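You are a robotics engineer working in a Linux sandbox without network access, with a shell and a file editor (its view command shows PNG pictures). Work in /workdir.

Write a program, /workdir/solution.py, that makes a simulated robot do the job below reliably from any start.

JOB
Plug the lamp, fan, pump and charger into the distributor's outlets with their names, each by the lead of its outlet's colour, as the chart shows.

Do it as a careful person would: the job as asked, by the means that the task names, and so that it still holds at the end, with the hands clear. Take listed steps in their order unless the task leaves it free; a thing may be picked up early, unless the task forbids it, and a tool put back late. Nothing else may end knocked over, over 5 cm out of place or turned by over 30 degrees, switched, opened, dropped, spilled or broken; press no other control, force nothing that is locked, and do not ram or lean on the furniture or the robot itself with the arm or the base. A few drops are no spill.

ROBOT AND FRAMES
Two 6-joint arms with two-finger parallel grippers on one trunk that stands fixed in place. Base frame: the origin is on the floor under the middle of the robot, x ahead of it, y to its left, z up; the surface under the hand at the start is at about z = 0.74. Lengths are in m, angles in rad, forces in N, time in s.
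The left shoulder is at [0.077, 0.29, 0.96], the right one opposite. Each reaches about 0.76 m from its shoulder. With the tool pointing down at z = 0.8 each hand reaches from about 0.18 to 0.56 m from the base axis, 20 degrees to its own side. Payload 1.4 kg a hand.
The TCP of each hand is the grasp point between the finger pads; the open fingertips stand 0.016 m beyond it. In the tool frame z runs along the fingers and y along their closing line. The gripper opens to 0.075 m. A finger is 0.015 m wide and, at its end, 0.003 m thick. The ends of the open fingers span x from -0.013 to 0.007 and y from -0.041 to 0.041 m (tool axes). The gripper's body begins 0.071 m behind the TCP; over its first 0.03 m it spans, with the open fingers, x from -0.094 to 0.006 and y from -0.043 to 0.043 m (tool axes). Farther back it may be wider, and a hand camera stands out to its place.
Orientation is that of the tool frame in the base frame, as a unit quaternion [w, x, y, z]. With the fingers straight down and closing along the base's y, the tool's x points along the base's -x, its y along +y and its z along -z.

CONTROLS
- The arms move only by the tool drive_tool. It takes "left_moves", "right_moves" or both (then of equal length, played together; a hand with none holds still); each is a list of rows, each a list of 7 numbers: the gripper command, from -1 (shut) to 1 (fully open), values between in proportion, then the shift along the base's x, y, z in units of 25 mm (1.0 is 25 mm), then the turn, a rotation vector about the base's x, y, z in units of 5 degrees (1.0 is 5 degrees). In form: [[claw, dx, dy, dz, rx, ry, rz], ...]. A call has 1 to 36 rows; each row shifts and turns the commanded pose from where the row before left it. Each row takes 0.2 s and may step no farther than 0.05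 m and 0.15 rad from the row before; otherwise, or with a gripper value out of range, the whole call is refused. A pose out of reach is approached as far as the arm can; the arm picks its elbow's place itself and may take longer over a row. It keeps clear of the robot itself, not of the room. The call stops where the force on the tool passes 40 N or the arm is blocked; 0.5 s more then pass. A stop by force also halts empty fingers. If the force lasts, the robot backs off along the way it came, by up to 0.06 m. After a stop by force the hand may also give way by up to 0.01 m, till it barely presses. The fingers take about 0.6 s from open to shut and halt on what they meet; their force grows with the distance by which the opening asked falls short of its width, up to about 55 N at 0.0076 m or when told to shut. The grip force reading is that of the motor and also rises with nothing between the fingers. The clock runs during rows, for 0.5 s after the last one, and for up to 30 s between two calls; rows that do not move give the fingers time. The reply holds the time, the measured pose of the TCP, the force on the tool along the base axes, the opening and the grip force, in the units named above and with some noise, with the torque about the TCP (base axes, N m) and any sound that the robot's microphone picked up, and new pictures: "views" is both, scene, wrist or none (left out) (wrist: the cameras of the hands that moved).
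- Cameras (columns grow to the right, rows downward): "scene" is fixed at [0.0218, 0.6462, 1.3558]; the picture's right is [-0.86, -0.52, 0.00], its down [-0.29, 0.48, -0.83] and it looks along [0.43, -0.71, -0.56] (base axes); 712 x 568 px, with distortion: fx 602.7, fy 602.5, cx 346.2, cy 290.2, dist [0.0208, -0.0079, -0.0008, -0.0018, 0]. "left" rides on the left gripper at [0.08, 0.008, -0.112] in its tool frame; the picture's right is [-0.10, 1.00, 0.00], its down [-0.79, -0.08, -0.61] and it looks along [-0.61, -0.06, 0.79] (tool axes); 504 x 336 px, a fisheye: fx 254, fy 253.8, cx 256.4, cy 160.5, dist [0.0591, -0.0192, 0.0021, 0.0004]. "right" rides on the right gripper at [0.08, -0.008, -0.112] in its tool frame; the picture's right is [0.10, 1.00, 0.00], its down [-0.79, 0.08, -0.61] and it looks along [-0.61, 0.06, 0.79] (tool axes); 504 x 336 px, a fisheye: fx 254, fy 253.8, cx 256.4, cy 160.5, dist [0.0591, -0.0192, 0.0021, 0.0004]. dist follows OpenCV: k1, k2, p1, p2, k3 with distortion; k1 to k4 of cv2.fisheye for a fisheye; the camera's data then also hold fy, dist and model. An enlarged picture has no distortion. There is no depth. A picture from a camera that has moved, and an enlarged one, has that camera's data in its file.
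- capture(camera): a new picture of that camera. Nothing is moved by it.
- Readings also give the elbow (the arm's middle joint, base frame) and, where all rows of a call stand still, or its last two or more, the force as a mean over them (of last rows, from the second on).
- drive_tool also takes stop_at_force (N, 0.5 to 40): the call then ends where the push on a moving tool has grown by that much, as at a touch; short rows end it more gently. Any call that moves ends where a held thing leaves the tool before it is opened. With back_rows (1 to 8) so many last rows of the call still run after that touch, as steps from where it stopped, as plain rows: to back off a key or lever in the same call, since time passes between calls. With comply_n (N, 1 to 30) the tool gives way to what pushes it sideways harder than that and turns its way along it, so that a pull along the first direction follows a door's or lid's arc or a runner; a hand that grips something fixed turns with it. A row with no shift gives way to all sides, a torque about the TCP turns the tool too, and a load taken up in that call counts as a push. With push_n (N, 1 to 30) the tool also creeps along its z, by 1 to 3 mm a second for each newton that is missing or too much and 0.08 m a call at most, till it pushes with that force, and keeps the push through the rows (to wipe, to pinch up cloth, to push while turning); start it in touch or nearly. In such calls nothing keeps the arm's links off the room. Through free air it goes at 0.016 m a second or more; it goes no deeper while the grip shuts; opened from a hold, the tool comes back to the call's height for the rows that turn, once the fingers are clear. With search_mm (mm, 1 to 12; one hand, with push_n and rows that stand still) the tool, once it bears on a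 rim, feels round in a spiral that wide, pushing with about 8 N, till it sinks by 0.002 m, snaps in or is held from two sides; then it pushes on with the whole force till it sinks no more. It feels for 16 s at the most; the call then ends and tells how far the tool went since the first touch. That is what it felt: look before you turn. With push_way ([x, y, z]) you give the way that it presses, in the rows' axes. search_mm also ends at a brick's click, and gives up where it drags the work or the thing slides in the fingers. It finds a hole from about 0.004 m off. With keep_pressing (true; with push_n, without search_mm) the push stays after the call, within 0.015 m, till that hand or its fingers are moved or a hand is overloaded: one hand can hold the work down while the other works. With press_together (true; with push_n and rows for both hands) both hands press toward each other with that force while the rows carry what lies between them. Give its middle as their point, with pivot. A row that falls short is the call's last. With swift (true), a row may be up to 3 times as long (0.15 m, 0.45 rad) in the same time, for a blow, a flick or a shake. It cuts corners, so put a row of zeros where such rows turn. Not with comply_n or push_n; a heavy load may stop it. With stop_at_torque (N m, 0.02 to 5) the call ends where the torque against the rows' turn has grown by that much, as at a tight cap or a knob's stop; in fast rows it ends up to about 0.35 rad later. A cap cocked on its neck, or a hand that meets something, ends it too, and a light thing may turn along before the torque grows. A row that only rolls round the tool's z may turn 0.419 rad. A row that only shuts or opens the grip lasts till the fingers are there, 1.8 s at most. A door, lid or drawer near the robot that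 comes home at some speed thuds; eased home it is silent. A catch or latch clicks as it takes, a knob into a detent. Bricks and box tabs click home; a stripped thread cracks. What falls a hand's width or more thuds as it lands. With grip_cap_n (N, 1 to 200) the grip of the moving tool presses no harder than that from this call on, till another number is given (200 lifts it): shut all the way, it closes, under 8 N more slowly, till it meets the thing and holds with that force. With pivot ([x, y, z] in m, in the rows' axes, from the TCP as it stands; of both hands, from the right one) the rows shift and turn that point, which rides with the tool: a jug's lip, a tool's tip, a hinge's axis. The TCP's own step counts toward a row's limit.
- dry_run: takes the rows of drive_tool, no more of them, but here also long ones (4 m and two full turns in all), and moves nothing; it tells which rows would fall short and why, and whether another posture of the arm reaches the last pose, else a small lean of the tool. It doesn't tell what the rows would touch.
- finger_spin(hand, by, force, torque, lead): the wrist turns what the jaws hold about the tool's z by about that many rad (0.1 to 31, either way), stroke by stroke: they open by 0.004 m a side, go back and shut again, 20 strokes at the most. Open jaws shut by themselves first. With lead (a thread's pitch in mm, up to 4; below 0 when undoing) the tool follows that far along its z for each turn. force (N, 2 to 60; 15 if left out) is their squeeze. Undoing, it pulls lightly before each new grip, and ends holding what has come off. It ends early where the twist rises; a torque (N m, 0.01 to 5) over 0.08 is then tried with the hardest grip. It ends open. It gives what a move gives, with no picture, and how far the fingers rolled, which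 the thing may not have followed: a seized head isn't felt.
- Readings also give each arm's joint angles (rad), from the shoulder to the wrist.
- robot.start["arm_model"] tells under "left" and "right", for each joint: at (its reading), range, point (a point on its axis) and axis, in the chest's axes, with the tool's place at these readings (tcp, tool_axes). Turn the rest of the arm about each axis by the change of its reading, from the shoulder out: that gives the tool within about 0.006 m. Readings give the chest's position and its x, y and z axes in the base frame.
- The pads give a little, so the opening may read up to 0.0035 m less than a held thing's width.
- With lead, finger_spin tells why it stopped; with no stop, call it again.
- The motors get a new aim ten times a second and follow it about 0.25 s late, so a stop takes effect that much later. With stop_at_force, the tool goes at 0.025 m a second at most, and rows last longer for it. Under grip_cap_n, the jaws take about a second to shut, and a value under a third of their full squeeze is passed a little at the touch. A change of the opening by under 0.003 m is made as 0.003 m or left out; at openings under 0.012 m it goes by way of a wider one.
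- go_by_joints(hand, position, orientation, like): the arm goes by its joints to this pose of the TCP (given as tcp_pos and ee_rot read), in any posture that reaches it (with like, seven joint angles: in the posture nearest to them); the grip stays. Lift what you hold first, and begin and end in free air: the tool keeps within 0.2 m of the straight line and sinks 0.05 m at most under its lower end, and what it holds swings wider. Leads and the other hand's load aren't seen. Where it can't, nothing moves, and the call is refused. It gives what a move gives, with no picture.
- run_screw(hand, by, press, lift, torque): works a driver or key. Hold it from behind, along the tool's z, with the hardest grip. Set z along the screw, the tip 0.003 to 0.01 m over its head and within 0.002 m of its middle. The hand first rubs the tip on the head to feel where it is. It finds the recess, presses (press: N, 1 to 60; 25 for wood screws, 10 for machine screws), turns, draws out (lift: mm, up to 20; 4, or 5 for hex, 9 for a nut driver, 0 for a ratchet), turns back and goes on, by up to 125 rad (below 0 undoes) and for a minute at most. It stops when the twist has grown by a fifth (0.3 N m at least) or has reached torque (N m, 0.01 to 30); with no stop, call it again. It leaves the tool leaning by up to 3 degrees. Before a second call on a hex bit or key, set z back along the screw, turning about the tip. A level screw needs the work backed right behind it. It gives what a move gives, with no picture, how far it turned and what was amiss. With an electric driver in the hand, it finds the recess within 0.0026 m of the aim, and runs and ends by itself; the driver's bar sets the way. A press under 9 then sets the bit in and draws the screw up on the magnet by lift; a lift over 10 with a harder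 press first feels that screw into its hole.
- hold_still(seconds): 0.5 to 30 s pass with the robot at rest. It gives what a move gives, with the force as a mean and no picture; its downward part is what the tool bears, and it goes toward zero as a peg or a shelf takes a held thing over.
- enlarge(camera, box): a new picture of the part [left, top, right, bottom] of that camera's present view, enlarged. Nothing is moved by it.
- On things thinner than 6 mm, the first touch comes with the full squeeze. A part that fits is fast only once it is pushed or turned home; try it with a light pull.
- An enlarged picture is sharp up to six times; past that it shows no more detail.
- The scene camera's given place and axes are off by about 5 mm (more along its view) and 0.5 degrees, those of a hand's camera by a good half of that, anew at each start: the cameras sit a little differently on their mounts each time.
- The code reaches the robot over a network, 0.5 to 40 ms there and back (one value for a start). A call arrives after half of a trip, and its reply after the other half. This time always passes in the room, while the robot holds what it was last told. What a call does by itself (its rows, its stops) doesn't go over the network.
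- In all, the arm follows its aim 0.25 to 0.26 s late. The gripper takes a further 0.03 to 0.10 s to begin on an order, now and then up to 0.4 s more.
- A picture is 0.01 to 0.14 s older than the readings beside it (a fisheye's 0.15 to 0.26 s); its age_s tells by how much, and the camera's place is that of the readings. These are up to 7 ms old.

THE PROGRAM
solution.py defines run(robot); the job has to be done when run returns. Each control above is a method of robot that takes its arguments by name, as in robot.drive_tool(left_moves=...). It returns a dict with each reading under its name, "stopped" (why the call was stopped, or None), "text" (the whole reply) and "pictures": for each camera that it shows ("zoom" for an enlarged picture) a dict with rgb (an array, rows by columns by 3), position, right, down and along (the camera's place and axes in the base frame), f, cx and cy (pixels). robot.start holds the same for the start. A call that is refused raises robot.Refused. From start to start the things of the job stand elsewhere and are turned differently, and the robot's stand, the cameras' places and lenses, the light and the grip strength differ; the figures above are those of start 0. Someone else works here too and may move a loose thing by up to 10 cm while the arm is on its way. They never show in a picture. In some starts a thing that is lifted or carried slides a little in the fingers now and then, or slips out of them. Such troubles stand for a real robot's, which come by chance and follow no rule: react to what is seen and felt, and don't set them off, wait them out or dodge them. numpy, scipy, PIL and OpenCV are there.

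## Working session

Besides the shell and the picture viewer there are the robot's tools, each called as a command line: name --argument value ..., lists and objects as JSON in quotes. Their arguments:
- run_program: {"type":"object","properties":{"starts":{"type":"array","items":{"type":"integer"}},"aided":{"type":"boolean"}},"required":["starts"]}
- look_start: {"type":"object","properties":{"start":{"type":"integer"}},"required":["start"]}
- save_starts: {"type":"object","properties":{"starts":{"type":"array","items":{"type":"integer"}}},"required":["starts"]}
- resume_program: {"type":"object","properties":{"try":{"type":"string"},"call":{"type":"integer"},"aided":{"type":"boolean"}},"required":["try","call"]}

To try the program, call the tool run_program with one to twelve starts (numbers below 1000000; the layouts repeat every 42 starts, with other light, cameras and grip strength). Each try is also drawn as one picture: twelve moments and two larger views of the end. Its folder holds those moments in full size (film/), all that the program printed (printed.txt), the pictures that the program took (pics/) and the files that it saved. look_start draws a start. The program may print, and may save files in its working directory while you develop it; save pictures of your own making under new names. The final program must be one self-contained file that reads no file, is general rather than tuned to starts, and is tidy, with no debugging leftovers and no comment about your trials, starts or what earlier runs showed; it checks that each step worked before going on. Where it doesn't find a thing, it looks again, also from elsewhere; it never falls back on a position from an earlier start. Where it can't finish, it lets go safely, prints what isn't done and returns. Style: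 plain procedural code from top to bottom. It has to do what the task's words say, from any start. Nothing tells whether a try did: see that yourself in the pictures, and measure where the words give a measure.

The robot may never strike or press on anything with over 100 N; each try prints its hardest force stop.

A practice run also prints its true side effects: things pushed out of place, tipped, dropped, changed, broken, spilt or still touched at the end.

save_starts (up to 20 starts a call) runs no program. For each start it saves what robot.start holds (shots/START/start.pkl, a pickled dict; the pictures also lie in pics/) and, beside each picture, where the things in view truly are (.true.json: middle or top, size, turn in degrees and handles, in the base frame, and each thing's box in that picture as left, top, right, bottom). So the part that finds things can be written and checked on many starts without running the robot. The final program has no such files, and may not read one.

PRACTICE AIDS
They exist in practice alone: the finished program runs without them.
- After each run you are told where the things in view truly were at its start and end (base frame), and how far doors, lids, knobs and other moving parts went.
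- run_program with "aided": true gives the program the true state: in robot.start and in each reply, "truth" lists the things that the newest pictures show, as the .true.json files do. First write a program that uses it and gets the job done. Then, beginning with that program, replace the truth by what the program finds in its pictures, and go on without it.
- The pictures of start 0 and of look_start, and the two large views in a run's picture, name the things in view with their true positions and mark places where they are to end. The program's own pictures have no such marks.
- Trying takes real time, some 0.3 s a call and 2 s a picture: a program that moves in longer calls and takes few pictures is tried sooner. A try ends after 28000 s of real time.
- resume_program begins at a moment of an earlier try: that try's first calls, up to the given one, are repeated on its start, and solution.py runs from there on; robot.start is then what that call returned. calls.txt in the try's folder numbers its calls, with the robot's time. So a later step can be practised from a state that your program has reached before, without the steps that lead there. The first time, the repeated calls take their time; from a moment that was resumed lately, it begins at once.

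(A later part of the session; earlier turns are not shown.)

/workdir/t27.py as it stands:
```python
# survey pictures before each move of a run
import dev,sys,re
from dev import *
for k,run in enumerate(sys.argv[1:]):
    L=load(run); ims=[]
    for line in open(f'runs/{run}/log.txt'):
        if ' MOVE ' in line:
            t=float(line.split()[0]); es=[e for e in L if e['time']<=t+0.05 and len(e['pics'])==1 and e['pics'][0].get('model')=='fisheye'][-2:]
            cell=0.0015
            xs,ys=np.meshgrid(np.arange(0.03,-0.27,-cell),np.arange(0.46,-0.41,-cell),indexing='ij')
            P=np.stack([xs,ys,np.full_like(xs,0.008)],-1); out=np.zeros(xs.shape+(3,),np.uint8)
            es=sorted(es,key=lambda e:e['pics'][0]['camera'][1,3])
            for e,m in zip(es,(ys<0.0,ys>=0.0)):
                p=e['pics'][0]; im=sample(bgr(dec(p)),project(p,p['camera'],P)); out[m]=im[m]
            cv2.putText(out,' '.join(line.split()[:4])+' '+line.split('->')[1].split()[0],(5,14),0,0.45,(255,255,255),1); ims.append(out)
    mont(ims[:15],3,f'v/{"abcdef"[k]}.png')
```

```bash
cd /workdir && cat src/g_handle.py src/z_debug.py
```

```text
# ---------------------------------------------------------------- picking plugs up and laying them down

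def around(pose, reach):
    return apply(pose, [[x, y, 0] for x in (-reach, reach) for y in (-reach, reach)])


def sight_loose(job, hand, plug):
    """Looks closely at a loose plug. Gives it as now seen (None if it is gone), the picture and the hand's error."""
    pose = plug["pose"]
    zoom, error = look(job, hand, around(pose, 0.036))
    found = [p for p in find_plugs(job, zoom, plug["colour"], pose) if p["fit"] > 0.35]
    seen = max(found, key=lambda p: p["fit"] - 20 * distance(p["pose"], pose), default=None)
    job["close_ups"] = [p for p in job["close_ups"] if distance(p["pose"], pose) > 0.012] + [seen] * bool(seen)
    log(job, f"   close-up {brief(seen['pose']) + ' fit %.2f' % seen['fit'] if seen else None} {true_plug(job, plug)}")
    return seen, zoom, error


def choose_grip(job, move, plug, pic):
    """The grasp and opening that keep the fingers off other leads. A crowded or missed plug is taken higher up."""
    views, grips, style = [(pic, without(pic, [plug["pose"]]))], [], move["style"]
    easy_opening = least_opening(style) + 0.009 - 0.014 * abs(style["roll"])
    for slide, opening, aside in itertools.product((0, -0.003, 0.004), (0.036, 0.03, 0.025, 0.021), (0, -0.003, 0.003)):
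        tool = grasp_pose(plug["pose"], dict(style, along=style["along"] + slide))
        tool = shifted(tool, *(np.cross([0, 0, 1], plug["pose"][:3, 0]) * aside - tool[:3, 1] * job[move["hand"]]["middle"]))
        if opening - 2 * abs(aside) < least_opening(style) or collides(job, tool, opening, 0):
            continue
        xs = np.arange(-0.009, 0.0091, 0.0015) + style["along"] + slide
        swept = sum(clutter(views, plug["pose"], xs, side * np.arange(0.009, opening / 2 + side * aside + 0.005, 0.001))
                    * (opening / 2 + side * aside - 0.004) for side in (-1, 1))
        cost = swept + 0.03 * abs(slide) + 0.03 * abs(easy_opening - opening) + 0.05 * abs(aside)
        grips.append((cost, swept, opening, tool))
    if not grips:
        return None, None
    _, swept, opening, tool = min(grips, key=lambda grip: grip[0])
    higher = ((swept > 0.001) + len(misses_at(job, plug["colour"], plug["pose"])) // 2) % 2 and not by_lead(style)
    log(job, f"   grip swept {swept * 1e3:.1f} opening {opening} higher {higher}")
    return shifted(tool, z=(grip_depth(style) - 0.002) * higher), opening


def close_on(job, hand, tool, error, up=(0, 0, 1)):
    """Lowers the open fingers to the tool pose and shuts them. Tells whether they got there."""
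    if not settle(job, hand, reading_for(job, shifted(tool, *(0.018 * np.array(up))), error), 0.001):
        return False
    for share in (1, 0.8):
        miss = difference(reading_for(job, tool, error), read_pose(job, hand))
        if np.linalg.norm(miss[3:]) > 0.0035 and not glide(job, hand, nudged(job[hand]["command"], share * miss), 0.008, rest=1):
            return False
    log(job, f"   down miss {np.round(difference(reading_for(job, tool, error), read_pose(job, hand))[3:] * 1e3, 1)}")
    set_opening(job, hand, 0)
    drive(job, hand, [], rest=4)
    log(job, f"   shut {job['reply'][hand + '_grip_width']}")
    return True


def let_go(job, hand, opening=0.026, back=0.0, **options):
    """Opens the fingers a little and draws the hand up."""
    set_opening(job, hand, opening)
    drive(job, hand, [], rest=3)
    start = job[hand]["command"]
    rise = max(TABLE_Z + 0.11 - read_pose(job, hand)[2, 3], 0.03)
    glide(job, hand, start @ level_pose([-0.01, 0, -0.028], 0), 0.012, rest=0)
    glide(job, hand, shifted(start, *(-back * job["bench"][0, :2]), rise), 0.025, **options)


def pick(job, move):
    """Takes the plug off the table. Gives its expected pose in the tool's axes, or None with the hand empty."""
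    hand, plug = move["hand"], move["plug"]
    set_opening(job, hand, 0.03)
    if not travel(job, hand, shifted(grasp_pose(plug["pose"], move["style"]), z=HOVER), views="wrist"):
        return None
    for height in (0.03, None):
        seen, zoom, error = sight_loose(job, hand, plug)
        tool, opening = choose_grip(job, move, seen, zoom) if seen else (None, None)
        if tool is None or seen["pose"][:3, 0] @ plug["pose"][:3, 0] < 0.7 or posture(job, hand, tool) is None:
            glide(job, hand, shifted(job[hand]["command"], z=0.04), rest=0)
            return None
        plug = seen
        set_opening(job, hand, opening)
        if height:
            miss = difference(reading_for(job, shifted(tool, z=height), error), read_pose(job, hand))
            glide(job, hand, nudged(job[hand]["command"], miss), 0.015, views="wrist")
    job["close_ups"] = [p for p in job["close_ups"] if p is not plug]
    if close_on(job, hand, tool, error) and holds(job, hand, cord=not move["socket"]):
        tool = true_pose(job, hand, error)
        over_the_boxes = 0.07 * ramp(plug["pose"][0, 3], -0.05, -0.02)
        glide(job, hand, shifted(job[hand]["command"], z=HOVER + 0.01 + over_the_boxes), 0.015, rest=0)
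    if not holds(job, hand, cord=not move["socket"]):
        let_go(job, hand, opening)
        return None
    return inverse(tool) @ plug["pose"]


def lay_down(job, move, spot):
    """Lays the held plug on the table and lets go; with no spot, or none within reach, where it was taken."""
    hand = move["hand"]
    for place in ([] if spot is None else [spot]) + [move["plug"]["pose"]]:
        tool = grasp_pose(place, move["style"])
        if holds(job, hand, cord=True) and carry(job, move, place, shifted(tool, z=HOVER), views="wrist"):
            goal = reading_for(job, shifted(tool, z=0.002), look(job, hand)[1])
            glide(job, hand, nudged(job[hand]["command"], difference(goal, read_pose(job, hand))), 0.012)
            break
    let_go(job, hand, 0.03)


# ---------------------------------------------------------------- plugging in

def squared(held, middle):
    """The pose in the tool's axes that a plug takes between shut fingers."""
    along = held[:3, 0] * [1, 0, 1] / np.linalg.norm(held[[0, 2], 0])
    return frame(np.array([along, [0, 1, 0], np.cross(along, [0, 1, 0])]).T, [held[0, 3], middle, held[2, 3]])


def note_cord_across(job, pic, socket):
    """Tells whether a lead that is plugged in lies across the socket's face, and if so marks its nearer end to be done again."""
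    across = np.linspace(-0.008, 0.008, 17)
    face = np.array([[[-0.002, socket["y"] + y, SOCKET_Z + z] for y in across for z in across]])
    shares = sample(pic["maps"], project(pic, pic["camera"], face))[0].mean(0)
    ends = [s for s in job["sockets"] if shares[s["colour"]] > 0.12 and not open_sockets(job, s["colour"])]
    if ends:
        log(job, f"   ACROSS {np.round(shares, 2)}")
        min(ends, key=lambda end: abs(end["y"] - socket["y"]))["redo"] = True
    return bool(ends)


def sight_held(job, hand, socket, held, too_far):
    """Looks at the plug in the fingers, whose pin was last felt to be so much less far ahead than it looked.

    Gives the plug's pose in the tool's axes (None if it is not there), the picture and the hand's error.
    """
    plug = true_pose(job, hand, present_error(job, hand)) @ held
    zoom, error = look(job, hand, np.r_[around(plug, 0.028), [[0.02, socket["y"], TOP_Z]]])
    tool = true_pose(job, hand, error)
    expected = tool @ squared(held, job[hand]["middle"])
    ray = sight_line(zoom, expected)
    pose, share = fit_held(zoom, socket["colour"], shifted(expected, *(-too_far * ray / ray[0])))
    log(job, f"   held {brief(pose)} share {share:.2f} change {np.round(difference(inverse(expected) @ pose, np.eye(4)) * [57, 57, 57, 1e3, 1e3, 1e3], 1)} {true_plug(job, dict(colour=socket['colour'], pose=pose))}")
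    if share < 0.4 or colour_share(zoom, socket["colour"], pose) < 0.4:
        return None, zoom, error
    held = inverse(tool) @ pose
    job[hand]["middle"] = held[1, 3]
    return held, zoom, error


def advance(job, hand, aim, held):
    """How far the pin reads beyond where the aim puts it, along the socket."""
    pin = apply(held, [PIN_TIP, 0, 0])
    return job["bench"][0, :3] @ (apply(read_pose(job, hand), pin) - apply(aim, pin))


def press(job, hand, aim, slack, held, forces):
    """Pushes the pin along the socket with these forces in turn, the soft joints led so that the plug stays level."""
    arm = job[hand]
    level = shifted(aim, *(job["bench"][0, :3] * advance(job, hand, aim, held)))
    joints = solve_joints(arm, level, read_joints(job, hand))
    give = joint_give(job, hand, joints, held)
    drive(job, hand, [nudged(forward(arm, joints + force * give)[0], slack) for force in forces], rest=1)
    arm["snapped"] |= "snap" in job["reply"]["text"]
    log(job, f"   press {max(forces)}->{forces[-1]} depth {advance(job, hand, aim, held) * 1e3:.1f} off {np.round(difference(read_pose(job, hand), aim) * [57, 57, 57, 1e3, 1e3, 1e3], 1)} F {job['reply'][hand + '_force']} snap {'snap' in job['reply']['text']}")
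    return advance(job, hand, aim, held)


def push_home(job, hand, aim, slack, held, peaks):
    """Pushes harder each time until the plug snaps in, and eases off. Tells whether it snapped."""
    for peak in peaks:
        press(job, hand, aim, slack, held, [*np.linspace(12, peak, 4), peak, *np.linspace(peak - 5, 4, 4)])
        if job["reply"]["stopped"]:
            if advance(job, hand, aim, held) < -0.005:
                return False
            press(job, hand, aim, slack, held, [4, 8, 10, 6])
        if job[hand]["snapped"] or not holds(job, hand):
            break
    press(job, hand, aim, slack, held, [2, 0])
    return job[hand]["snapped"]


def enter(job, hand, socket, held, error, offset):
    """Brings the pin to the socket, feels whether it sinks in, and if so pushes it home.

    Tells whether it is in and, if it met the socket's rim, how much later than expected.
    """
    arm = job[hand]
    arm["snapped"] = False
    if not settle(job, hand, reading_for(job, before(socket, held, -0.037, *offset), error), 0.001, 0.01):
        return False, 0
    error = look(job, hand, around(seated_pose(socket), 0.03))[1]
    slack = None
    for x in (-0.034, -0.031, -0.029, -0.026, -0.023):
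        goal = reading_for(job, before(socket, held, x, *offset), error)
        if x > -0.028:
            glide(job, hand, shifted(arm["command"], *(job["bench"][0, :3] * 0.003)), rest=1)
        else:
            glide(job, hand, nudged(arm["command"], 0.8 * difference(goal, read_pose(job, hand))), rest=1)
            slack = difference(arm["command"], read_pose(job, hand))
        log(job, f"   near {x} miss {np.round(difference(read_pose(job, hand), goal) * [57, 57, 57, 1e3, 1e3, 1e3], 1)}")
    aim = reading_for(job, before(socket, held, -PIN_TIP, *offset), error)
    touch = press(job, hand, aim, slack, held, [1, 2])
    press(job, hand, aim, slack, held, [3.5, 5])
    depth = press(job, hand, aim, slack, held, [7, 9])
    if depth - touch < 0.0033 and not arm["snapped"]:
        press(job, hand, aim, slack, held, [5, 2, 0])
        return False, np.clip(touch - 0.0015, -0.006, 0.008)
    return push_home(job, hand, aim, slack, held, (24, 28, 31)), 0


def insert(job, move, held):
    """Carries the plug to the socket and pushes it in. Tells whether it went in; if not, it is held clear or lost."""
    hand, socket = move["hand"], move["socket"]
    held = squared(held, job[hand]["middle"])
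    above = before(socket, held, STAND_OFF, z=0.05)
    if not carry(job, move, above @ held, above, rest=0):
        return False
    error, too_far = present_error(job, hand), 0
    for offset in ((0, 0), (0, 0), (0, 0.0025), (0, -0.0025), (0.002, 0.001), (-0.002, 0.001)):
        there = settle(job, hand, reading_for(job, before(socket, held, STAND_OFF), error), 0.01, 0.012)
        if not holds(job, hand):
            return False
        if not there:
            break
        held, zoom, error = sight_held(job, hand, socket, held, too_far)
        hidden = len(socket["failures"]) % 3 < 2 and note_cord_across(job, zoom, socket)
        if hidden or held is None or not can_insert(job, hand, socket, held):
            log(job, f"   CANNOT insert {held is None}")
            break
        went_in, too_far = enter(job, hand, socket, held, error, offset)
        if went_in:
            return True
    glide(job, hand, shifted(job[hand]["command"], *(-0.03 * job["bench"][0, :3])), 0.012, rest=0)
    glide(job, hand, shifted(job[hand]["command"], z=0.05), rest=0)
    return False


def sight_socket(job, hand, socket):
    """Looks closely at a socket. Gives the pose of the plug that sits in it, or None, and the hand's error."""
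    zoom, error = look(job, hand, around(seated_pose(socket), 0.03))
    fits = [fit_plug(zoom, socket["colour"], shifted(seated_pose(socket), x=out), [0.3, 0.02, 0.02, 0.003, 0.0004, 0.0004])
            for out in (0, -0.005)]
    pose, share = max(fits, key=lambda fit: fit[1])
    log(job, f"   socket {socket['y']} {brief(pose)} share {share:.2f} fill {colour_share(zoom, socket['colour'], pose):.2f} {true_plug(job, dict(colour=socket['colour'], pose=pose))}")
    if share < 0.45:
        pose = seated_pose(socket)
    return (pose if colour_share(zoom, socket["colour"], pose) > (0.5 if share >= 0.45 else 0.85) else None), error


def grip_seated(job, hand, socket, plug, held, error):
    """From above the socket, takes hold of the plug that sits in it. Tells whether it is held."""
    tool, up = before(socket, held, plug[0, 3]), seated_pose(socket)[:3, 2]
    set_opening(job, hand, 0.026)
    settle(job, hand, reading_for(job, shifted(tool, *(0.04 * up)), error), 0.003)
    return close_on(job, hand, tool, error, up) and holds(job, hand)


def confirm(job, hand, socket, lean):
    """With the hand above the socket: notes whether its plug is in, and presses once more on one that stands out."""
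    plug, error = sight_socket(job, hand, socket)
    if plug is not None and plug[0, 3] < -BODY_FRONT - 0.0009:
        log(job, "   REPRESS")
        held = squared(hold_for(lean), job[hand]["middle"])
        if grip_seated(job, hand, socket, plug, held, error):
            aim = read_pose(job, hand)
            push_home(job, hand, aim, difference(job[hand]["command"], aim), held, [24])
        let_go(job, hand, back=0.03, views="wrist")
        plug = sight_socket(job, hand, socket)[0]
    socket.update(done=plug is not None, redo=plug is not None and plug[0, 3] < -BODY_FRONT - 0.0023)


def hover(job, hand, socket, lean):
    set_opening(job, hand, 0.026)
    return travel(job, hand, before(socket, hold_for(lean), -0.046, z=0.065), views="wrist")


def unplug(job, move):
    """Draws a seated plug straight out. Gives its pose in the tool's axes, or None with the hand empty."""
    hand, socket, lean = move["hand"], move["socket"], move["style"]["lean"]
    socket["redo"] = False
    if not hover(job, hand, socket, lean):
        return None
    held = squared(hold_for(lean), job[hand]["middle"])
    plug, error = sight_socket(job, hand, socket)
    socket["done"] = plug is not None
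    if socket["done"] and grip_seated(job, hand, socket, plug, held, error):
        socket["done"] = False
        glide(job, hand, shifted(job[hand]["command"], *(-0.05 * job["bench"][0, :3])), 0.004, rest=0)
        glide(job, hand, shifted(job[hand]["command"], z=0.06), rest=0)
    if not holds(job, hand):
        let_go(job, hand, back=0.03)
        return None
    return held




import pickle, time, os, traceback
SHOTS = []
def true_plugs(job):
    return [t for t in job["reply"].get("truth") or [] if "plug" in t["name"]]
def log(job, what, level=1):
    if isinstance(what, str):
        if not what: return
        with open("log.txt", "a") as f:
            f.write(f"{job['reply']['time']:6.1f} {what}\n")
        return
    if isinstance(what, list):
        keep = []
        for p in what:
            q = {k: v for k, v in p.items() if k not in ("maps", "rgb")}
            q["png"] = cv2.imencode(".png", p["rgb"])[1]
            keep.append(q)
        with open("log.pkl", "ab") as f:
            pickle.dump(dict(time=job["reply"]["time"], pics=keep, truth=job["reply"].get("truth"), bench=job["bench"],
                             sockets=[dict(s) for s in job.get("sockets", [])],
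                             reply={k: v for k, v in job["reply"].items() if k not in ("pictures", "truth")}), f)
def brief(p):
    return f"({p[0,3]*1e3:.1f},{p[1,3]*1e3:.1f},{p[2,3]*1e3:.1f} h{np.degrees(heading_of(p)):.1f} p{np.degrees(np.arcsin(p[2,0])):.1f})"
def true_plug(job, plug):
    ts = [t for t in job["reply"].get("truth") or [] if t["name"] == COLOURS[plug["colour"]] + " plug"]
    if not ts: return ""
    t = min(ts, key=lambda t: np.linalg.norm(apply(job["bench"], t["centre"]) - plug["pose"][:3, 3]))
    return f"TRUE {t['centre']} yaw {t['yaw']} tilt {t.get('tilt')}"
MOST_SETBACKS = 9
_plug_in_all = plug_in_all
def plug_in_all(job):
    if job["robot"].start["time"] > 1:
        check_sockets(job)
    _plug_in_all(job)
_hoist = hoist
def hoist(job, hand, *a):
    ok = _hoist(job, hand, *a)
    cv2.imwrite(f"hoist_{int(job['reply']['time']):04d}.jpg", job["robot"].capture(camera="scene")["pictures"]["scene"]["rgb"][..., ::-1])
    return ok
```

```bash
cd /workdir && cat src/e_plugs.py src/d_station.py
```

```text
# ---------------------------------------------------------------- seeing plugs

def plug_shapes():
    """Surface points of a plug's rounded body and of its cord sleeve."""
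    ways = np.array([way for way in itertools.product(range(-2, 3), repeat=3) if max(map(abs, way)) == 2], float)
    ways /= np.linalg.norm(ways, axis=1, keepdims=True)
    inner = np.array([BODY_FRONT, HALF_WIDTH, HALF_WIDTH]) - 0.003
    body = [corner * inner + 0.003 * way for corner in np.array(list(itertools.product((-1, 1), repeat=3)))
            for way in ways if (corner * way >= 0).all()]
    sleeve = [[x, radius * np.cos(angle), radius * np.sin(angle)]
              for x, radius in ((-BODY_FRONT, 0.005), (-0.026, 0.0029)) for angle in np.arange(16) * np.pi / 8]
    return np.array(body), np.array(sleeve)


PLUG_SHAPES = plug_shapes()


def plug_outline(pic, plug):
    """Points of the plug (its own axes) that form its outline in the picture, their normals, and pixels per mm."""
    hulls = []
    for shape in PLUG_SHAPES:
        uv = project(pic, pic["camera"], apply(plug, shape)).astype(np.float32)
        order = cv2.convexHull(uv, returnPoints=False)[:, 0]
        hulls.append((shape[order], uv[order]))
    per_mm = pic["f"] / np.linalg.norm(plug[:3, 3] - pic["camera"][:3, 3]) / 1000
    points, normals = [], []
    for (shape, uv), (_, other_hull) in zip(hulls, hulls[::-1]):
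        side = np.roll(uv, -1, 0) - uv
        length = np.linalg.norm(side, axis=1)
        ends = np.cumsum(length)
        for place in np.linspace(0, ends[-1], int(min(ends[-1] / max(per_mm, 1.0), 200)), endpoint=False):
            i = int(np.searchsorted(ends, place, side="right"))
            share = 1 - (ends[i] - place) / length[i]
            point = shape[i] + share * (shape[(i + 1) % len(shape)] - shape[i])
            covered = cv2.pointPolygonTest(other_hull, tuple(map(float, uv[i] + share * side[i])), True) > -per_mm
            if not covered and point[0] > -0.025:
                normal = np.array([-side[i, 1], side[i, 0]]) / length[i]
                points.append(point)
                normals.append(normal * np.sign(normal @ (uv.mean(0) - uv[i])))
    return np.array(points).reshape(-1, 3), np.array(normals).reshape(-1, 2), per_mm


def find_outline(pic, plug, colour, reach_mm, held):
    """Looks across the plug's expected outline for where its colour ends."""
    points, normal, per_mm = plug_outline(pic, plug)
    if held:
        clear_of_fingers = (abs(points[:, 1]) < 0.0055) | (points[:, 0] < -0.011)
        points, normal = points[clear_of_fingers], normal[clear_of_fingers]
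    if len(points) < 8:
        return points[:0], normal[:0], normal[:0], per_mm, 1
    uv = project(pic, pic["camera"], apply(plug, points))
    reach = max(2.0, reach_mm * per_mm)
    offsets = np.arange(-reach - 2, reach + 2.01, 0.5)
    across = uv[:, None] + offsets[None, :, None] * normal[:, None]
    along = np.stack([-normal[:, 1], normal[:, 0]], 1)
    tint = np.array([[.5, .5, -1], [-.5, -.5, 1], [1, -.7, -.3], [-.5, 1, -.5]], np.float32)[colour]
    image = pic["rgb"].astype(np.float32) @ tint
    value = sum(sample(image, across + k * along[:, None]) for k in (-1, 0, 1)) / 3
    hue = sample(np.ascontiguousarray(pic["maps"][..., colour]), across)
    strength = (value[:, 6:-2] - value[:, 2:-6]) * (0.2 + ramp(hue[:, 8:] - hue[:, :-8], 0.0, 0.3))
    offset, index, found = peak_offsets(strength, offsets[4:-4], reach)
    found &= (strength[np.arange(len(uv)), index] > 7) & ((uv > 3) & (uv < np.array(image.shape[::-1]) - 4)).all(1)
    return points[found], (uv + offset[:, None] * normal)[found], normal[found], per_mm, len(uv)


def fit_plug(pic, colour, plug, spread, held=False):
    """Lays the plug's outline on the picture, from a pose that is known to within spread (the plug's own axes).

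    Gives the pose and the share of the outline that fits.
    """
    axes = np.kron(np.eye(2), plug[:3, :3])
    cov, change = axes @ np.diag(spread) ** 2 @ axes.T, REST
    for reach in (4, 2, 1, 0.7):
        points, uv, normal, per_mm, count = find_outline(pic, nudged(plug, change), colour, reach, held)

        def misses(guess):
            off = project(pic, pic["camera"], apply(nudged(plug, guess), points)) - uv
            return (off * normal).sum(1) / np.hypot(0.5, 0.12 * per_mm)

        change, _, miss = robust_fit(misses, change, REST, cov, 1.2 + 2.5 * (reach - 0.7))
    return nudged(plug, change), (abs(miss) < 2).sum() / count


def without(pic, plugs):
    """The picture's four colour maps, with these plugs blanked out."""
    maps = pic["maps"][..., :4].copy()
    for plug in plugs:
        uv = project(pic, pic["camera"], apply(plug, np.concatenate(PLUG_SHAPES) * [1.05, 1.25, 1.25]))
        cv2.fillConvexPoly(maps, cv2.convexHull(np.rint(np.clip(uv, -5e3, 5e3)).astype(np.int32)), (0, 0, 0, 0))
    return maps


def colour_share(pic, colour, plug, middle=0.0, length=0.024, width=0.006):
    """How much of a stretch along the plug's axis shows its colour; of the body, if none is given."""
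    points = np.array([[[middle + x * length, y * width, 0] for x in np.linspace(-0.5, 0.5, 13) for y in (-0.5, 0, 0.5)]])
    return float(sample(pic["maps"], project(pic, pic["camera"], apply(plug, points)))[..., colour].mean())


def clearance(plug):
    """How high the plug's lowest point is above the table."""
    return apply(plug, np.r_[PLUG_SHAPES[0], [[PIN_TIP, 0, -0.002]]])[:, 2].min()


def fit_loose(pic, colour, place, heading, attitudes):
    """Fits a loose plug, either way round and at each roll, pitch and height. Gives the best pose and its fit."""
    ray, fits = place - pic["camera"][:3, 3], []
    for count, (roll, pitch, height) in enumerate(attitudes):
        for flip in (0, np.pi):
            guess = frame(turn([0, 0, heading + flip]) @ turn([0, pitch, 0]) @ turn([roll, 0, 0]), place)
            pose, share = fit_plug(pic, colour, shifted(guess, *(ray * (height - clearance(guess)) / ray[2])),
                                   [0.15, 0.08, 0.2, 0.005, 0.005, 0.002])
            cord, ahead = (colour_share(pic, colour, pose, x, 0.006, 0.002) for x in (-0.028, 0.029))
            afloat = ramp(abs(clearance(pose)), 0.004, 0.01)
            fits.append((pose, share + 0.2 * (cord - ahead - 1 - afloat) - 0.04 * abs(roll) - 0.1 * pitch))
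        if max(fit for _, fit in fits) > max(0.75 - 0.05 * count, 0.45):
            break
    return max(fits, key=lambda fit: fit[1])


def fit_held(pic, colour, expected):
    """Fits a plug that is in the fingers. One view hardly tells how far off it is, so that stays as expected."""
    spread = [0.015, 0.07, 0.012, 0.002, 0.002, 0.002]
    pose, share = fit_plug(pic, colour, expected, spread, held=True)
    if share < 0.68:
        ray, side = sight_line(pic, expected), expected[:3, 1]
        seeds = [nudged(expected, np.r_[pitch * side, aside * side + up * np.cross(ray, side)])
                 for pitch, aside, up in itertools.product((-0.3, -0.15, 0, 0.15, 0.3), (-0.003, 0, 0.003), (-0.005, 0, 0.005))]
        best = max((fit_plug(pic, colour, seed, spread, held=True) for seed in seeds), key=lambda fit: fit[1])[0]
        refit = fit_plug(pic, colour, shifted(best, *(ray * (ray @ (expected - best)[:3, 3]))), spread, held=True)
        if refit[1] > share + 0.1:
            return refit
    return pose, share


def plug_template(heading, cell):
    """A plug's body and sleeve seen from above, with no colour beside or before it."""
    a, b = np.meshgrid(*[np.arange(-16, 17) * cell] * 2, indexing="ij")
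    x, y = a * np.cos(heading) + b * np.sin(heading), abs(b * np.cos(heading) - a * np.sin(heading))
    parts = ((1, (abs(x) < 0.015) & (y < 0.006)), (0.25, (abs(x + 0.024) < 0.006) & (y < 0.003)),
             (-0.25, (abs(x - 0.026) < 0.005) & (y < 0.005)), (-0.4, (abs(x) < 0.012) & (abs(y - 0.014) < 0.003)))
    return sum(weight * part / part.sum() for weight, part in parts).astype(np.float32)


def scan(job, pic, colour, near):
    """Matches a plug's shape against the table's plan, all over or near a pose. Gives the places, scores and headings."""
    cell, headings = 0.002, np.arange(24) * np.pi / 12
    region = (-0.27, 0.16, -0.41, 0.56) if near is None else np.repeat(near[:2, 3], 2) + [-0.06, 0.06, -0.06, 0.06]
    xs, ys = np.meshgrid(np.arange(*region[:2], cell), np.arange(*region[2:], cell), indexing="ij")
    places = np.stack([xs, ys, np.full_like(xs, HALF_WIDTH if near is None else near[2, 3])], -1)
    maps = without(pic, [seated_pose(socket) for socket in job["sockets"] if socket["done"]])
    plan = sample(np.ascontiguousarray(maps[..., colour]), project(pic, pic["camera"], places))
    plan[(xs > 0.03) & (abs(ys) < 0.33) | (xs > 0) & (abs(ys) < 0.09)] = 0
    scores = [cv2.filter2D(plan, -1, plug_template(heading, cell), borderType=cv2.BORDER_CONSTANT) for heading in headings]
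    best = np.max(scores, 0)
    if near is not None:
        best[np.hypot(xs - near[0, 3], ys - near[1, 3]) > 0.03] = 0
    return places, best, headings[np.argmax(scores, 0)]


def find_plugs(job, pic, colour, near=None):
    """What may be loose plugs of one colour in a located picture: on the whole table, or near one pose."""
    rests = [(0, 0)] if near is None else [(0, 0), (0, 0.016), (0.5, 0), (1, 0), (0.3, 0.03)]
    attitudes = [(roll, pitch, height) for pitch, height in rests for roll in (0, 0.55, -0.55)]
    places, best, headings = scan(job, pic, colour, near)
    found = []
    for _ in range(8 if near is None else 5):
        at = np.unravel_index(best.argmax(), best.shape)
        if best[at] < 0.35:
            break
        pose, fit = fit_loose(pic, colour, places[at], headings[at], attitudes)
        shown = colour_share(pic, colour, pose)
        log(job, f"      {COLOURS[colour]} score {best[at]:.2f} at {brief(pose)} fit {fit:.2f} fill {shown:.2f}", 2)
        best[np.linalg.norm(places - places[at], axis=2) < 0.012] = 0
        if fit > 0.2 and shown > 0.4 and pose[0, 3] > TABLE_EDGE - 0.005:
            found.append({"colour": colour, "pose": pose, "fit": fit, "shown": shown})
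        if fit > 0.5:
            local = apply(inverse(pose), places)
            best[(abs(local[..., 0]) < 0.03) & (abs(local[..., 1]) < 0.011)] = 0
    return found


def survey_poses(hand, round_):
    """Places to look down on the table from, the best first; later rounds look from elsewhere."""
    side = 1 if hand == "left" else -1
    x, y, heading = ((-0.18, 0.17, 0), (-0.1, 0.08, 30), (-0.12, 0.27, -35), (-0.2, 0.08, -20))[round_ % 4]
    return [tool_pose([x + dx, (y + dy) * side, 0.2], np.radians(heading) * side, lean)
            for dx, dy, lean in ((0, 0, -0.05), (0, 0, 0.1), (0.05, 0, 0.1), (0, -0.08, 0.1), (-0.05, -0.08, 0.3),
                                 (0.05, 0.08, 0.1), (-0.1, -0.15, 0.3))]


def open_sockets(job, colour):
    return [socket for socket in job["sockets"] if socket["colour"] == colour and not socket["done"]]


def misses_at(job, colour, pose):
    """The earlier moves that came to nothing with a plug of this colour near this place."""
    return [move for move in job["misses"] if move["plug"]["colour"] == colour and distance(move["plug"]["pose"], pose) < 0.025]


def loose_plugs(job, pics):
    """The likeliest plugs, as many of each colour as are not plugged in. A close view counts while the plug lies there."""
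    seen = []
    for pic, colour in itertools.product(pics, range(4)):
        if open_sockets(job, colour):
            seen += [dict(plug, rank=plug["fit"] + plug["shown"] - distance(plug["pose"], pic["camera"]))
                     for plug in find_plugs(job, pic, colour)]
    for close_up in job["close_ups"]:
        again = [plug for plug in seen if plug["colour"] == close_up["colour"] and distance(plug["pose"], close_up["pose"]) < 0.012]
        best = max(again, key=lambda plug: plug["rank"], default=None)
        if best and (best["fit"] < 0.55 or abs(np.sin(heading_of(best["pose"]) - heading_of(close_up["pose"]))) < 0.15):
            best.update(close_up, rank=best["rank"] + 0.3)
    loose = []
    for plug in sorted(seen, key=lambda p: 0.15 * len(misses_at(job, p["colour"], p["pose"])) - p["rank"]):
        same = [p for p in loose if p["colour"] == plug["colour"]]
        overlaps = any((abs(apply(inverse(p["pose"]), plug["pose"][:3, 3])[:2]) < (0.028, 0.011)).all() for p in same)
        if len(same) < len(open_sockets(job, plug["colour"])) and not overlaps:
            loose.append(plug)
    return loose


def lost_colours(job, loose):
    """The leads that are due but show no plug, or only one that has been missed again and again."""
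    left = {socket["colour"] for socket in job["sockets"] if not socket["done"]}
    lost = left - {p["colour"] for p in loose if p["fit"] > 0.45 and len(misses_at(job, p["colour"], p["pose"])) < 3}
    return [colour for colour in lost if lost == left or anchor_of(job, colour) is not None]


def plan_of(pic, region, cell):
    """Places on the table within (least x, most x, least y, most y), and a map of each lead's colour over them."""
    xs, ys = np.meshgrid(np.arange(*region[:2], cell), np.arange(*region[2:], cell), indexing="ij")
    places = np.stack([xs, ys, np.full_like(xs, 0.004)], -1)
    return places, cv2.split(sample(np.ascontiguousarray(pic["maps"][..., :4]), project(pic, pic["camera"], places)))


def lies_across(top, under):
    """Whether, in two plans of millimetre cells, a cord runs straight up to the top colour and goes on behind it."""
    at = np.argwhere((top > 0.8) & (cv2.dilate(under, np.ones((15, 15))) > 0.8))[:, None, ::-1]
    if not len(at):
        return False
    either = cv2.morphologyEx(np.maximum(top, under), cv2.MORPH_CLOSE, np.ones((3, 3)))
    score = []
    for angle in np.arange(72) * np.pi / 36:
        ray = at + np.outer(np.arange(1, 27), [np.cos(angle), np.sin(angle)])
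        unbroken = np.minimum.accumulate(sample(either, ray), 1)[:, :17] > 0.3
        score.append((np.lib.stride_tricks.sliding_window_view(sample(under, ray), 10, 1).min(2) * unbroken).max(1))
    return np.minimum(score[:36], score[36:]).max() > 0.75


def find_crossings(job, hand, pic):
    """Enlarges each place on this hand's side where loose leads touch. Gives the pairs (top, under) that cross."""
    loose = [colour for colour in range(4) if len(open_sockets(job, colour)) == 2]
    places, plans = plan_of(pic, (TABLE_EDGE, 0, *sorted((0, 0.42 * job[hand]["side"]))), 0.002)
    touching = places[sum((cv2.dilate(plan, np.ones((5, 5))) > 0.4) * (i in loose) for i, plan in enumerate(plans)) > 1]
    crossings = set()
    while len(touching):
        near = np.linalg.norm(touching - touching[touching[:, 1].argmin()], axis=1) < 0.09
        group, touching = touching[near], touching[~near]
        zoom = enlarge(job, hand, pic, np.r_[group + [0.02, 0.02, 0], group - [0.02, 0.02, 0]])
        log(job, [zoom])
        plans = plan_of(zoom, np.repeat(group.mean(0)[:2], 2) + [-0.09, 0.09, -0.09, 0.09], 0.001)[1]
        crossings |= {(top, under) for top, under in itertools.permutations(loose, 2) if lies_across(plans[top], plans[under])}
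    return crossings


def survey(job):
    """Looks over the table with both hands, and from other places too if a plug is lost. Gives the plugs and the pictures."""
    pics, job["crossings"] = [], set()
    for extra in range(3):
        for hand in sorted(HANDS, key=lambda h: job[h]["parked"]):
            set_opening(job, hand, 0.005)
            poses = [pose for pose in survey_poses(hand, job["setbacks"] + extra) if posture(job, hand, pose, True) is not None]
            if poses and travel(job, hand, poses[0], views="wrist"):
                pics.append(look(job, hand)[0])
                if not extra and all(anchor_of(job, s["colour"]) is None or s["done"] for s in job["sockets"]):
                    job["crossings"] |= find_crossings(job, hand, pics[-1])
        loose = loose_plugs(job, pics)
        log(job, "survey " + " ".join(f"{COLOURS[p['colour']][0]}({p['pose'][0, 3]:.3f},{p['pose'][1, 3]:.3f},{np.degrees(heading_of(p['pose'])):.0f},{p['fit']:.2f},{p['shown']:.2f})" for p in loose))
        log(job, "".join(f" CROSS {COLOURS[a]}/{COLOURS[b]}" for a, b in job["crossings"]))
        if not lost_colours(job, loose):
            break
    return loose, pics


# ---------------------------------------------------------------- finding the station and reading its labels

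def spot_distributor(pic):
    """Looks for the row of coloured labels and rings. Gives the bench frame as seen and the outlets' colours."""
    cell = 0.004
    xs, ys = np.meshgrid(np.arange(0.0, 0.95, cell), np.arange(-0.75, 0.75, cell), indexing="ij")
    top, face = (cv2.GaussianBlur(sample(pic["maps"], project(
        pic, camera_pose(pic), np.stack([xs, ys, np.full_like(xs, TABLE_Z + z)], -1))), (0, 0), 1.2)
        for z in (TOP_Z, SOCKET_Z))
    best = (0, None, None)
    for yaw in np.radians(np.arange(-72, 73, 4)):
        def seen_at(image, x, y):
            return np.roll(image, tuple(-np.rint((turn([0, 0, yaw]) @ [x, y, 0])[:2] / cell).astype(int)), (0, 1))

        slots = np.stack([np.sqrt(seen_at(top[..., :4], OUTLET_LABEL[0], y) * seen_at(face[..., :4], 0, y))
                          for y in OUTLET_YS], 2)
        score = np.minimum(slots.max(2).sum(2), slots.max(3).sum(2))
        score *= 1 + 0.3 * sum(seen_at(top[..., WHITE], DEVICE_LABEL[0], y) for y in DEVICE_YS)
        i, j = np.unravel_index(score.argmax(), score.shape)
        colours = linear_sum_assignment(-slots[i, j])[1]
        if score[i, j] > best[0] and np.sort(slots[i, j][np.arange(4), colours])[1] > 0.1:
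            best = (score[i, j], inverse(level_pose([xs[i, j], ys[i, j], TABLE_Z], yaw)), colours.tolist())
    return best[1:]


def sight_station(job, hand):
    """Looks for the distributor from several places until the hand's camera is located on it."""
    arm = job[hand]
    set_opening(job, hand, 0.005)
    for x, y, heading, lean in ((0.36, 0.17, -15, 25), (0.3, 0.22, -20, 10), (0.34, 0.1, 0, 20), (0.3, 0.25, -50, 20),
                                (0.28, 0.25, 25, 10), (0.3, 0.3, 50, 10), (0.42, 0.15, -15, 35)):
        pose = tool_pose([x, y * arm["side"], TABLE_Z + 0.21], np.radians(heading) * arm["side"], np.radians(lean))
        swing(job, hand, solve_joints(arm, pose), views="wrist")
        pic = picture(job, hand)
        bench, colours = spot_distributor(pic)
        if bench is None:
            continue
        job.update(bench=bench, colours=colours, edges=bench_edges(colours))
        about_distributor = np.eye(6)
        about_distributor[3:, :3] = np.cross(np.eye(3), true_pose(job, hand, REST)[:3, 3]).T
        cov = about_distributor @ np.diag([0.05, 0.05, 0.04, 0.008, 0.008, 0.012]) ** 2 @ about_distributor.T
        sighting = locate(job, hand, [pic], REST, cov)[1]
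        log(job, [pic])
        if sighting and sighting["matched"] >= 75:
            arm["sightings"] = [sighting]
            return True
    return False


def find_station(job):
    """Sets the bench frame so that both hands' readings agree with where they saw themselves."""
    park(job, "right")
    for hand in HANDS:
        found = sight_station(job, hand)
        if not found:
            return False
        if hand == "left":
            park(job, hand)
    read, seen = (np.array([job[hand]["sightings"][0][key][:3, 3] for hand in HANDS]) for key in ("reading", "pose"))
    rot = turn([0, 0, np.arctan2(*(seen[0] - seen[1])[1::-1]) - np.arctan2(*(read[0] - read[1])[1::-1])])
    job["bench"] = frame(rot, np.r_[(seen.mean(0) - rot @ read.mean(0))[:2], -TABLE_Z])
    for hand in HANDS:
        learn_errors(job, hand)
    log(job, f"bench {np.round(inverse(job['bench'])[:3, 3], 3)} yaw {-np.degrees(heading_of(job['bench'])):.1f} colours {job['colours']}")
    return True


def label_points(y, size, columns, rows):
    """A grid over a label, in reading order."""
    across, down = np.meshgrid(np.linspace(0.475, -0.475, columns), np.linspace(0.44, -0.44, rows))
    return np.stack([size[0] + down * size[2], y + across * size[1], np.full_like(down, TOP_Z)], -1)


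def lettering(pic, y, size):
    """A label's ink, whatever its colour, on a grid of one size."""
    patch = sample(pic["rgb"].astype(np.float32), project(pic, pic["camera"], label_points(y, size, 128, 44)))
    ink = np.linalg.norm(patch - np.median(patch.reshape(-1, 3), 0), axis=2)
    return cv2.GaussianBlur(np.clip(ink / (np.percentile(ink, 85) + 1e-6), 0, 1).astype(np.float32), (0, 0), 1.2)


def likeness_of(a, b):
    """How well two letterings agree, allowing for a small shift and stretch."""
    return max(cv2.matchTemplate(a, cv2.resize(b, None, fx=scale, fy=scale)[6:-6, 8:-8], cv2.TM_CCOEFF_NORMED).max()
               for scale in (0.96, 1.0, 1.04))


def read_labels(job):
    """Pairs each outlet with the device whose label has the same lettering, and lists the eight sockets."""
    likeness = np.zeros((4, 4))
    for round_ in range(4):
        names = {}
        for ys, size in ((DEVICE_YS[2:], DEVICE_LABEL), (OUTLET_YS, OUTLET_LABEL), (DEVICE_YS[:2], DEVICE_LABEL)):
            views = [(hand, tool_pose([x, np.mean(ys) + y, 0.15], heading, 0.3))
                     for x, y, heading in ((-0.05, 0, 0), (-0.09, 0.06, -0.4), (-0.09, -0.06, 0.4), (-0.2, 0.15, -0.6))
                     for hand in (HANDS if np.mean(ys) > 0 else HANDS[::-1])]
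            views = [view for view in views if posture(job, *view, True) is not None]
            if not views:
                return False
            hand, pose = views[round_ % len(views)]
            travel(job, hand, shifted(pose, z=0.01 * round_), views="wrist")
            zoom = look(job, hand, np.concatenate([label_points(y, size, 2, 2).reshape(-1, 3) for y in ys]))[0]
            names.update({y: lettering(zoom, y, size) for y in ys})
        likeness += [[likeness_of(names[outlet], names[device]) for device in DEVICE_YS] for outlet in OUTLET_YS]
        ranked = sorted((likeness[np.arange(4), list(order)].sum(), order) for order in itertools.permutations(range(4)))
        log(job, f"labels {ranked[-1][1]} margin {ranked[-1][0] - ranked[-2][0]:.2f} {np.round(likeness, 2).tolist()}")
        if ranked[-1][0] - ranked[-2][0] > 0.4:
            job["sockets"] = [{"colour": colour, "y": y, "kind": kind, "roll": 0, "done": False, "redo": False, "failures": []}
                              for colour, outlet, device in zip(job["colours"], OUTLET_YS, ranked[-1][1])
                              for y, kind in ((outlet, "outlet"), (DEVICE_YS[device], "device"))]
            return True
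    return False
```

```bash
cd /workdir && grep -v score runs/028_start70/log.txt | grep -E "MOVE|STOP|survey|CROSS|HOIST|HIGH|DRAW|shut|close-up|spot|socket" | cut -c1-220 | sed -n 1,90p
```

```text
  41.8 survey b(-0.162,0.338,88,0.92,1.00) r(-0.182,-0.293,-89,0.90,1.00) g(-0.075,0.314,74,0.93,1.00) b(-0.117,0.336,86,0.87,1.00) g(-0.032,0.306,72,0.89,1.00) r(-0.138,-0.292,-89,0.79,1.00) y(-0.105,-0.333,-91,0.81,1.0
  41.8  CROSS green/blue CROSS blue/green
  56.6 MOVE left green (-32.2,306.4,6.4 h71.8 p-2.2) -> -0.06 style [0.0, 0.45, 0.0, -0.008] roll 0 cost 0.40
  59.9    close-up (-31.7,306.7,5.3 h73.4 p1.8) fit 0.95 TRUE [0.452, 0.315, 0.747] yaw -17.0 tilt 90
  64.9    close-up (-31.6,307.2,5.4 h73.0 p0.9) fit 0.95 TRUE [0.452, 0.315, 0.747] yaw -17.0 tilt 90
  77.0    shut 0.0131
 106.4    socket -0.06 (-15.0,-59.9,36.1 h-0.2 p0.2) share 0.54 fill 1.00 TRUE [0.469, -0.05, 0.777] yaw -90.0 tilt 88
 115.8 survey g(-0.091,0.314,73,0.90,1.00) r(-0.182,-0.292,-90,0.83,1.00) y(-0.104,-0.333,-92,0.83,1.00) r(-0.137,-0.293,-90,0.79,1.00) y(-0.060,-0.336,-92,0.74,1.00) b(-0.162,0.338,88,0.67,1.00) b(-0.118,0.335,84,0.67,1
 133.0 MOVE left green (-91.0,314.2,6.2 h73.4 p-3.3) -> 0.17 style [0.0, 0.45, 0.0, -0.008] roll 0 cost 0.05
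 136.4    close-up (-91.0,315.0,5.3 h74.8 p1.6) fit 0.90 TRUE [0.393, 0.323, 0.747] yaw -170.0 tilt 90
 142.8    close-up (-91.1,315.8,5.6 h75.1 p0.9) fit 0.91 TRUE [0.393, 0.323, 0.747] yaw -170.0 tilt 90
 151.3    shut 0.0131
 179.6    socket 0.17 (-14.6,170.3,36.1 h-0.6 p-0.8) share 0.99 fill 1.00 TRUE [0.469, 0.18, 0.776] yaw 23.0 tilt 89
 189.2 survey r(-0.182,-0.292,-90,0.86,1.00) r(-0.137,-0.293,-90,0.79,1.00) y(-0.060,-0.336,-92,0.83,1.00) y(-0.105,-0.333,-92,0.80,1.00) b(-0.165,0.320,83,0.56,1.00) b(-0.148,0.327,85,0.55,1.00)
 204.0 MOVE left blue (-147.8,326.6,6.6 h85.3 p-0.5) -> -0.17 style [0.0, 0.45, 0.0, -0.008] roll -0.4 cost 2.49
 207.6    close-up (-148.2,327.4,5.7 h85.2 p3.2) fit 0.84 TRUE [0.337, 0.335, 0.747] yaw -5.0 tilt 90
 213.4    close-up (-148.3,328.3,6.5 h84.9 p-4.0) fit 0.74 TRUE [0.337, 0.335, 0.747] yaw -5.0 tilt 90
 224.2    shut 0.0125
 227.8    STOP left: stopped in row 7 (left hand): the held thing left the tool; the commanded pose is now the measured one
 227.8    spot False
 240.6 survey r(-0.182,-0.292,-90,0.80,1.00) r(-0.137,-0.293,-90,0.76,1.00) y(-0.105,-0.333,-92,0.78,1.00) y(-0.059,-0.336,-91,0.75,1.00) b(-0.170,0.313,97,0.44,1.00) b(-0.160,0.276,-87,0.50,0.57)
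 255.9 MOVE left blue (-169.6,313.1,8.2 h96.8 p-3.2) -> 0.02 style [0.0, 0.45, 0.0, -0.008] roll 0 cost 2.55
 260.1    close-up None TRUE [0.315, 0.322, 0.747] yaw 5.0 tilt 90
 276.8 survey r(-0.181,-0.292,-90,0.86,1.00) r(-0.136,-0.292,-91,0.80,1.00) y(-0.104,-0.332,-93,0.81,1.00) y(-0.059,-0.334,-91,0.68,1.00) b(-0.162,0.274,-84,0.60,0.97) b(-0.163,0.315,98,0.51,1.00)
 290.0 MOVE left blue (-162.2,274.1,7.7 h-84.3 p0.5) -> -0.17 style [0.0, 0.55, 0.0, -0.008] roll -0.4 cost 1.52
 296.6    close-up (-159.5,281.6,9.3 h97.2 p-10.2) fit 0.41 TRUE [0.322, 0.31, 0.761] yaw 8.0 tilt 89
 313.8 survey y(-0.105,-0.332,-95,0.92,1.00) r(-0.137,-0.293,-90,0.91,1.00) y(-0.060,-0.335,-94,0.86,1.00) r(-0.182,-0.292,-90,0.82,1.00) b(-0.160,0.246,-79,0.54,0.72) b(-0.159,0.282,97,0.41,1.00)
 329.9 MOVE left blue (-159.8,246.3,7.5 h-79.3 p-1.5) -> -0.17 style [0.0, 0.55, 0.0, -0.008] roll -0.4 cost 2.22
 335.6    close-up None TRUE [0.322, 0.31, 0.761] yaw 8.0 tilt 89
 351.5 survey y(-0.104,-0.333,-92,0.97,1.00) r(-0.136,-0.292,-89,0.92,1.00) r(-0.181,-0.292,-89,0.86,1.00) y(-0.059,-0.336,-91,0.85,1.00) b(-0.169,0.315,94,0.59,1.00) b(-0.156,0.312,95,0.47,1.00)
 363.8 MOVE left blue (-168.5,314.6,6.3 h93.9 p-1.1) -> None style [3.142, 0.45, 0.0, 0.0] roll None cost 5.38
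 369.1    close-up (-167.4,310.7,8.3 h94.5 p0.2) fit 0.67 TRUE [0.315, 0.322, 0.747] yaw 5.0 tilt 90
 373.6    close-up (-167.1,310.6,8.2 h94.6 p0.1) fit 0.74 TRUE [0.315, 0.322, 0.747] yaw 5.0 tilt 90
 379.9    shut 0.0134
 381.7    spot (-80.0,-120.0,7.0 h68.8 p0.0)
 404.2 survey r(-0.182,-0.293,-89,0.89,1.00) r(-0.137,-0.293,-89,0.90,1.00) y(-0.104,-0.333,-91,0.84,1.00) y(-0.060,-0.336,-90,0.79,1.00) b(-0.064,-0.125,61,0.47,1.00) b(-0.082,-0.165,-124,0.57,0.98)
 404.2  CROSS blue/red
 404.2 MOVE right blue (-64.2,-124.9,7.6 h60.5 p3.7) -> 0.02 style [0.0, 0.45, 0.0, -0.008] roll 0 cost 1.24
 415.6    close-up None TRUE [0.418, -0.115, 0.749] yaw -26.0 tilt 90
 429.4 survey r(-0.182,-0.293,-89,0.91,1.00) y(-0.104,-0.333,-91,0.92,1.00) r(-0.137,-0.293,-89,0.75,1.00) y(-0.060,-0.336,-92,0.79,1.00) b(-0.116,-0.160,-50,0.31,1.00) b(-0.082,-0.163,-123,0.39,0.97)
 429.4  CROSS yellow/blue CROSS blue/yellow CROSS blue/red
 429.4 MOVE left blue (-82.2,-163.3,9.1 h-123.0 p-1.9) -> 0.02 style [0.0, 0.45, 0.3, -0.008] roll 0 cost 2.82
 443.4    close-up None TRUE [0.418, -0.115, 0.749] yaw -26.0 tilt 90
 464.2 survey r(-0.182,-0.293,-91,0.82,1.00) r(-0.137,-0.293,-91,0.80,1.00) y(-0.104,-0.332,-92,0.73,1.00) y(-0.059,-0.336,-92,0.68,1.00) b(-0.112,-0.153,-75,0.35,1.00) b(-0.064,-0.125,80,0.27,1.00)
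 464.2  CROSS yellow/blue CROSS blue/yellow CROSS blue/red
 464.2 MOVE right blue (-112.5,-153.5,7.1 h-75.4 p-2.1) -> -0.17 style [0.0, 0.45, 0.0, -0.008] roll 0 cost 3.81
 475.5    close-up None TRUE [0.368, -0.133, 0.75] yaw 32.0 tilt 89
 493.6 survey r(-0.137,-0.293,-90,0.95,1.00) r(-0.182,-0.293,-90,0.90,1.00) y(-0.105,-0.333,-95,0.90,1.00) y(-0.060,-0.336,-93,0.89,1.00) b(-0.117,-0.146,116,0.61,1.00) b(-0.078,-0.157,-116,0.52,0.99)
 493.6  CROSS blue/red
 505.7 MOVE right blue (-117.2,-145.8,9.9 h115.6 p7.1) -> 0.02 style [0.0, 0.45, 0.0, -0.008] roll 0 cost 3.15
 512.2    close-up (-117.3,-143.3,10.8 h121.7 p0.1) fit 0.68 TRUE [0.368, -0.133, 0.75] yaw 32.0 tilt 89
 517.9    close-up (-117.3,-142.5,10.8 h121.2 p-0.7) fit 0.73 TRUE [0.368, -0.133, 0.75] yaw 32.0 tilt 89
 524.5    shut 0.0182
 540.0 survey y(-0.105,-0.333,-93,0.89,1.00) r(-0.182,-0.293,-89,0.84,1.00) r(-0.137,-0.293,-89,0.85,1.00) y(-0.060,-0.336,-92,0.77,1.00) b(-0.064,-0.126,61,0.51,1.00) b(-0.076,-0.154,-110,0.35,1.00)
 540.0  CROSS yellow/blue CROSS blue/yellow CROSS blue/red
 540.0 MOVE left blue (-63.9,-125.7,7.3 h61.4 p2.4) -> 0.02 style [-0.2, 0.45, -0.3, -0.008] roll 0 cost 2.66
 552.5    close-up None TRUE [0.418, -0.115, 0.749] yaw -27.0 tilt 90
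 564.4    socket -0.29 (-16.0,-290.0,36.0 h0.0 p0.0) share 0.00 fill 0.00 TRUE [0.348, -0.283, 0.747] yaw 180.0 tilt 90
 567.1    socket -0.17 (-16.0,-170.0,36.0 h0.0 p0.0) share 0.00 fill 0.00 TRUE [0.418, -0.115, 0.749] yaw -27.0 tilt 90
 569.7    socket -0.06 (-16.3,-60.9,36.3 h2.2 p0.5) share 0.51 fill 1.00 TRUE [0.469, -0.051, 0.776] yaw -88.0 tilt 90
 572.2    socket -0.02 (-9.1,-19.6,36.2 h0.6 p0.3) share 0.07 fill 0.26 TRUE [0.348, -0.283, 0.747] yaw 180.0 tilt 90
 580.8    socket 0.02 (-8.6,19.9,36.2 h-0.2 p0.2) share 0.11 fill 0.26 TRUE [0.418, -0.115, 0.749] yaw -27.0 tilt 90
 583.4    socket 0.06 (-9.2,59.7,36.2 h0.4 p0.2) share 0.11 fill 0.27 TRUE [0.425, -0.325, 0.747] yaw 176.0 tilt 90
 586.6    socket 0.17 (-15.0,170.3,36.5 h-0.6 p-1.5) share 0.92 fill 1.00 TRUE [0.469, 0.18, 0.776] yaw 30.0 tilt 89
 589.8    socket 0.29 (-16.0,290.0,36.0 h0.0 p0.0) share 0.00 fill 0.00 TRUE [0.425, -0.325, 0.747] yaw 176.0 tilt 90
 599.3 survey r(-0.137,-0.293,-90,0.90,1.00) r(-0.182,-0.293,-90,0.86,1.00) y(-0.104,-0.333,-91,0.80,1.00) y(-0.060,-0.336,-92,0.76,1.00) b(-0.064,-0.130,78,0.64,1.00) b(-0.118,-0.151,126,0.68,0.88)
 599.3  CROSS yellow/blue CROSS blue/yellow CROSS blue/red
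 599.3 MOVE right blue (-63.8,-130.4,8.7 h78.2 p0.3) -> -0.17 style [0.0, 0.45, 0.0, -0.008] roll 0 cost 3.14
 613.4    close-up (-66.8,-123.5,9.0 h63.3 p0.3) fit 0.59 TRUE [0.418, -0.115, 0.749] yaw -27.0 tilt 90
 619.5    close-up None TRUE [0.418, -0.115, 0.749] yaw -27.0 tilt 90
```

```bash
cd /workdir && rm -f v/*.png && python3 t27.py 028_start70 && ls v
```

```text
0.txt
1.txt
a.png
```

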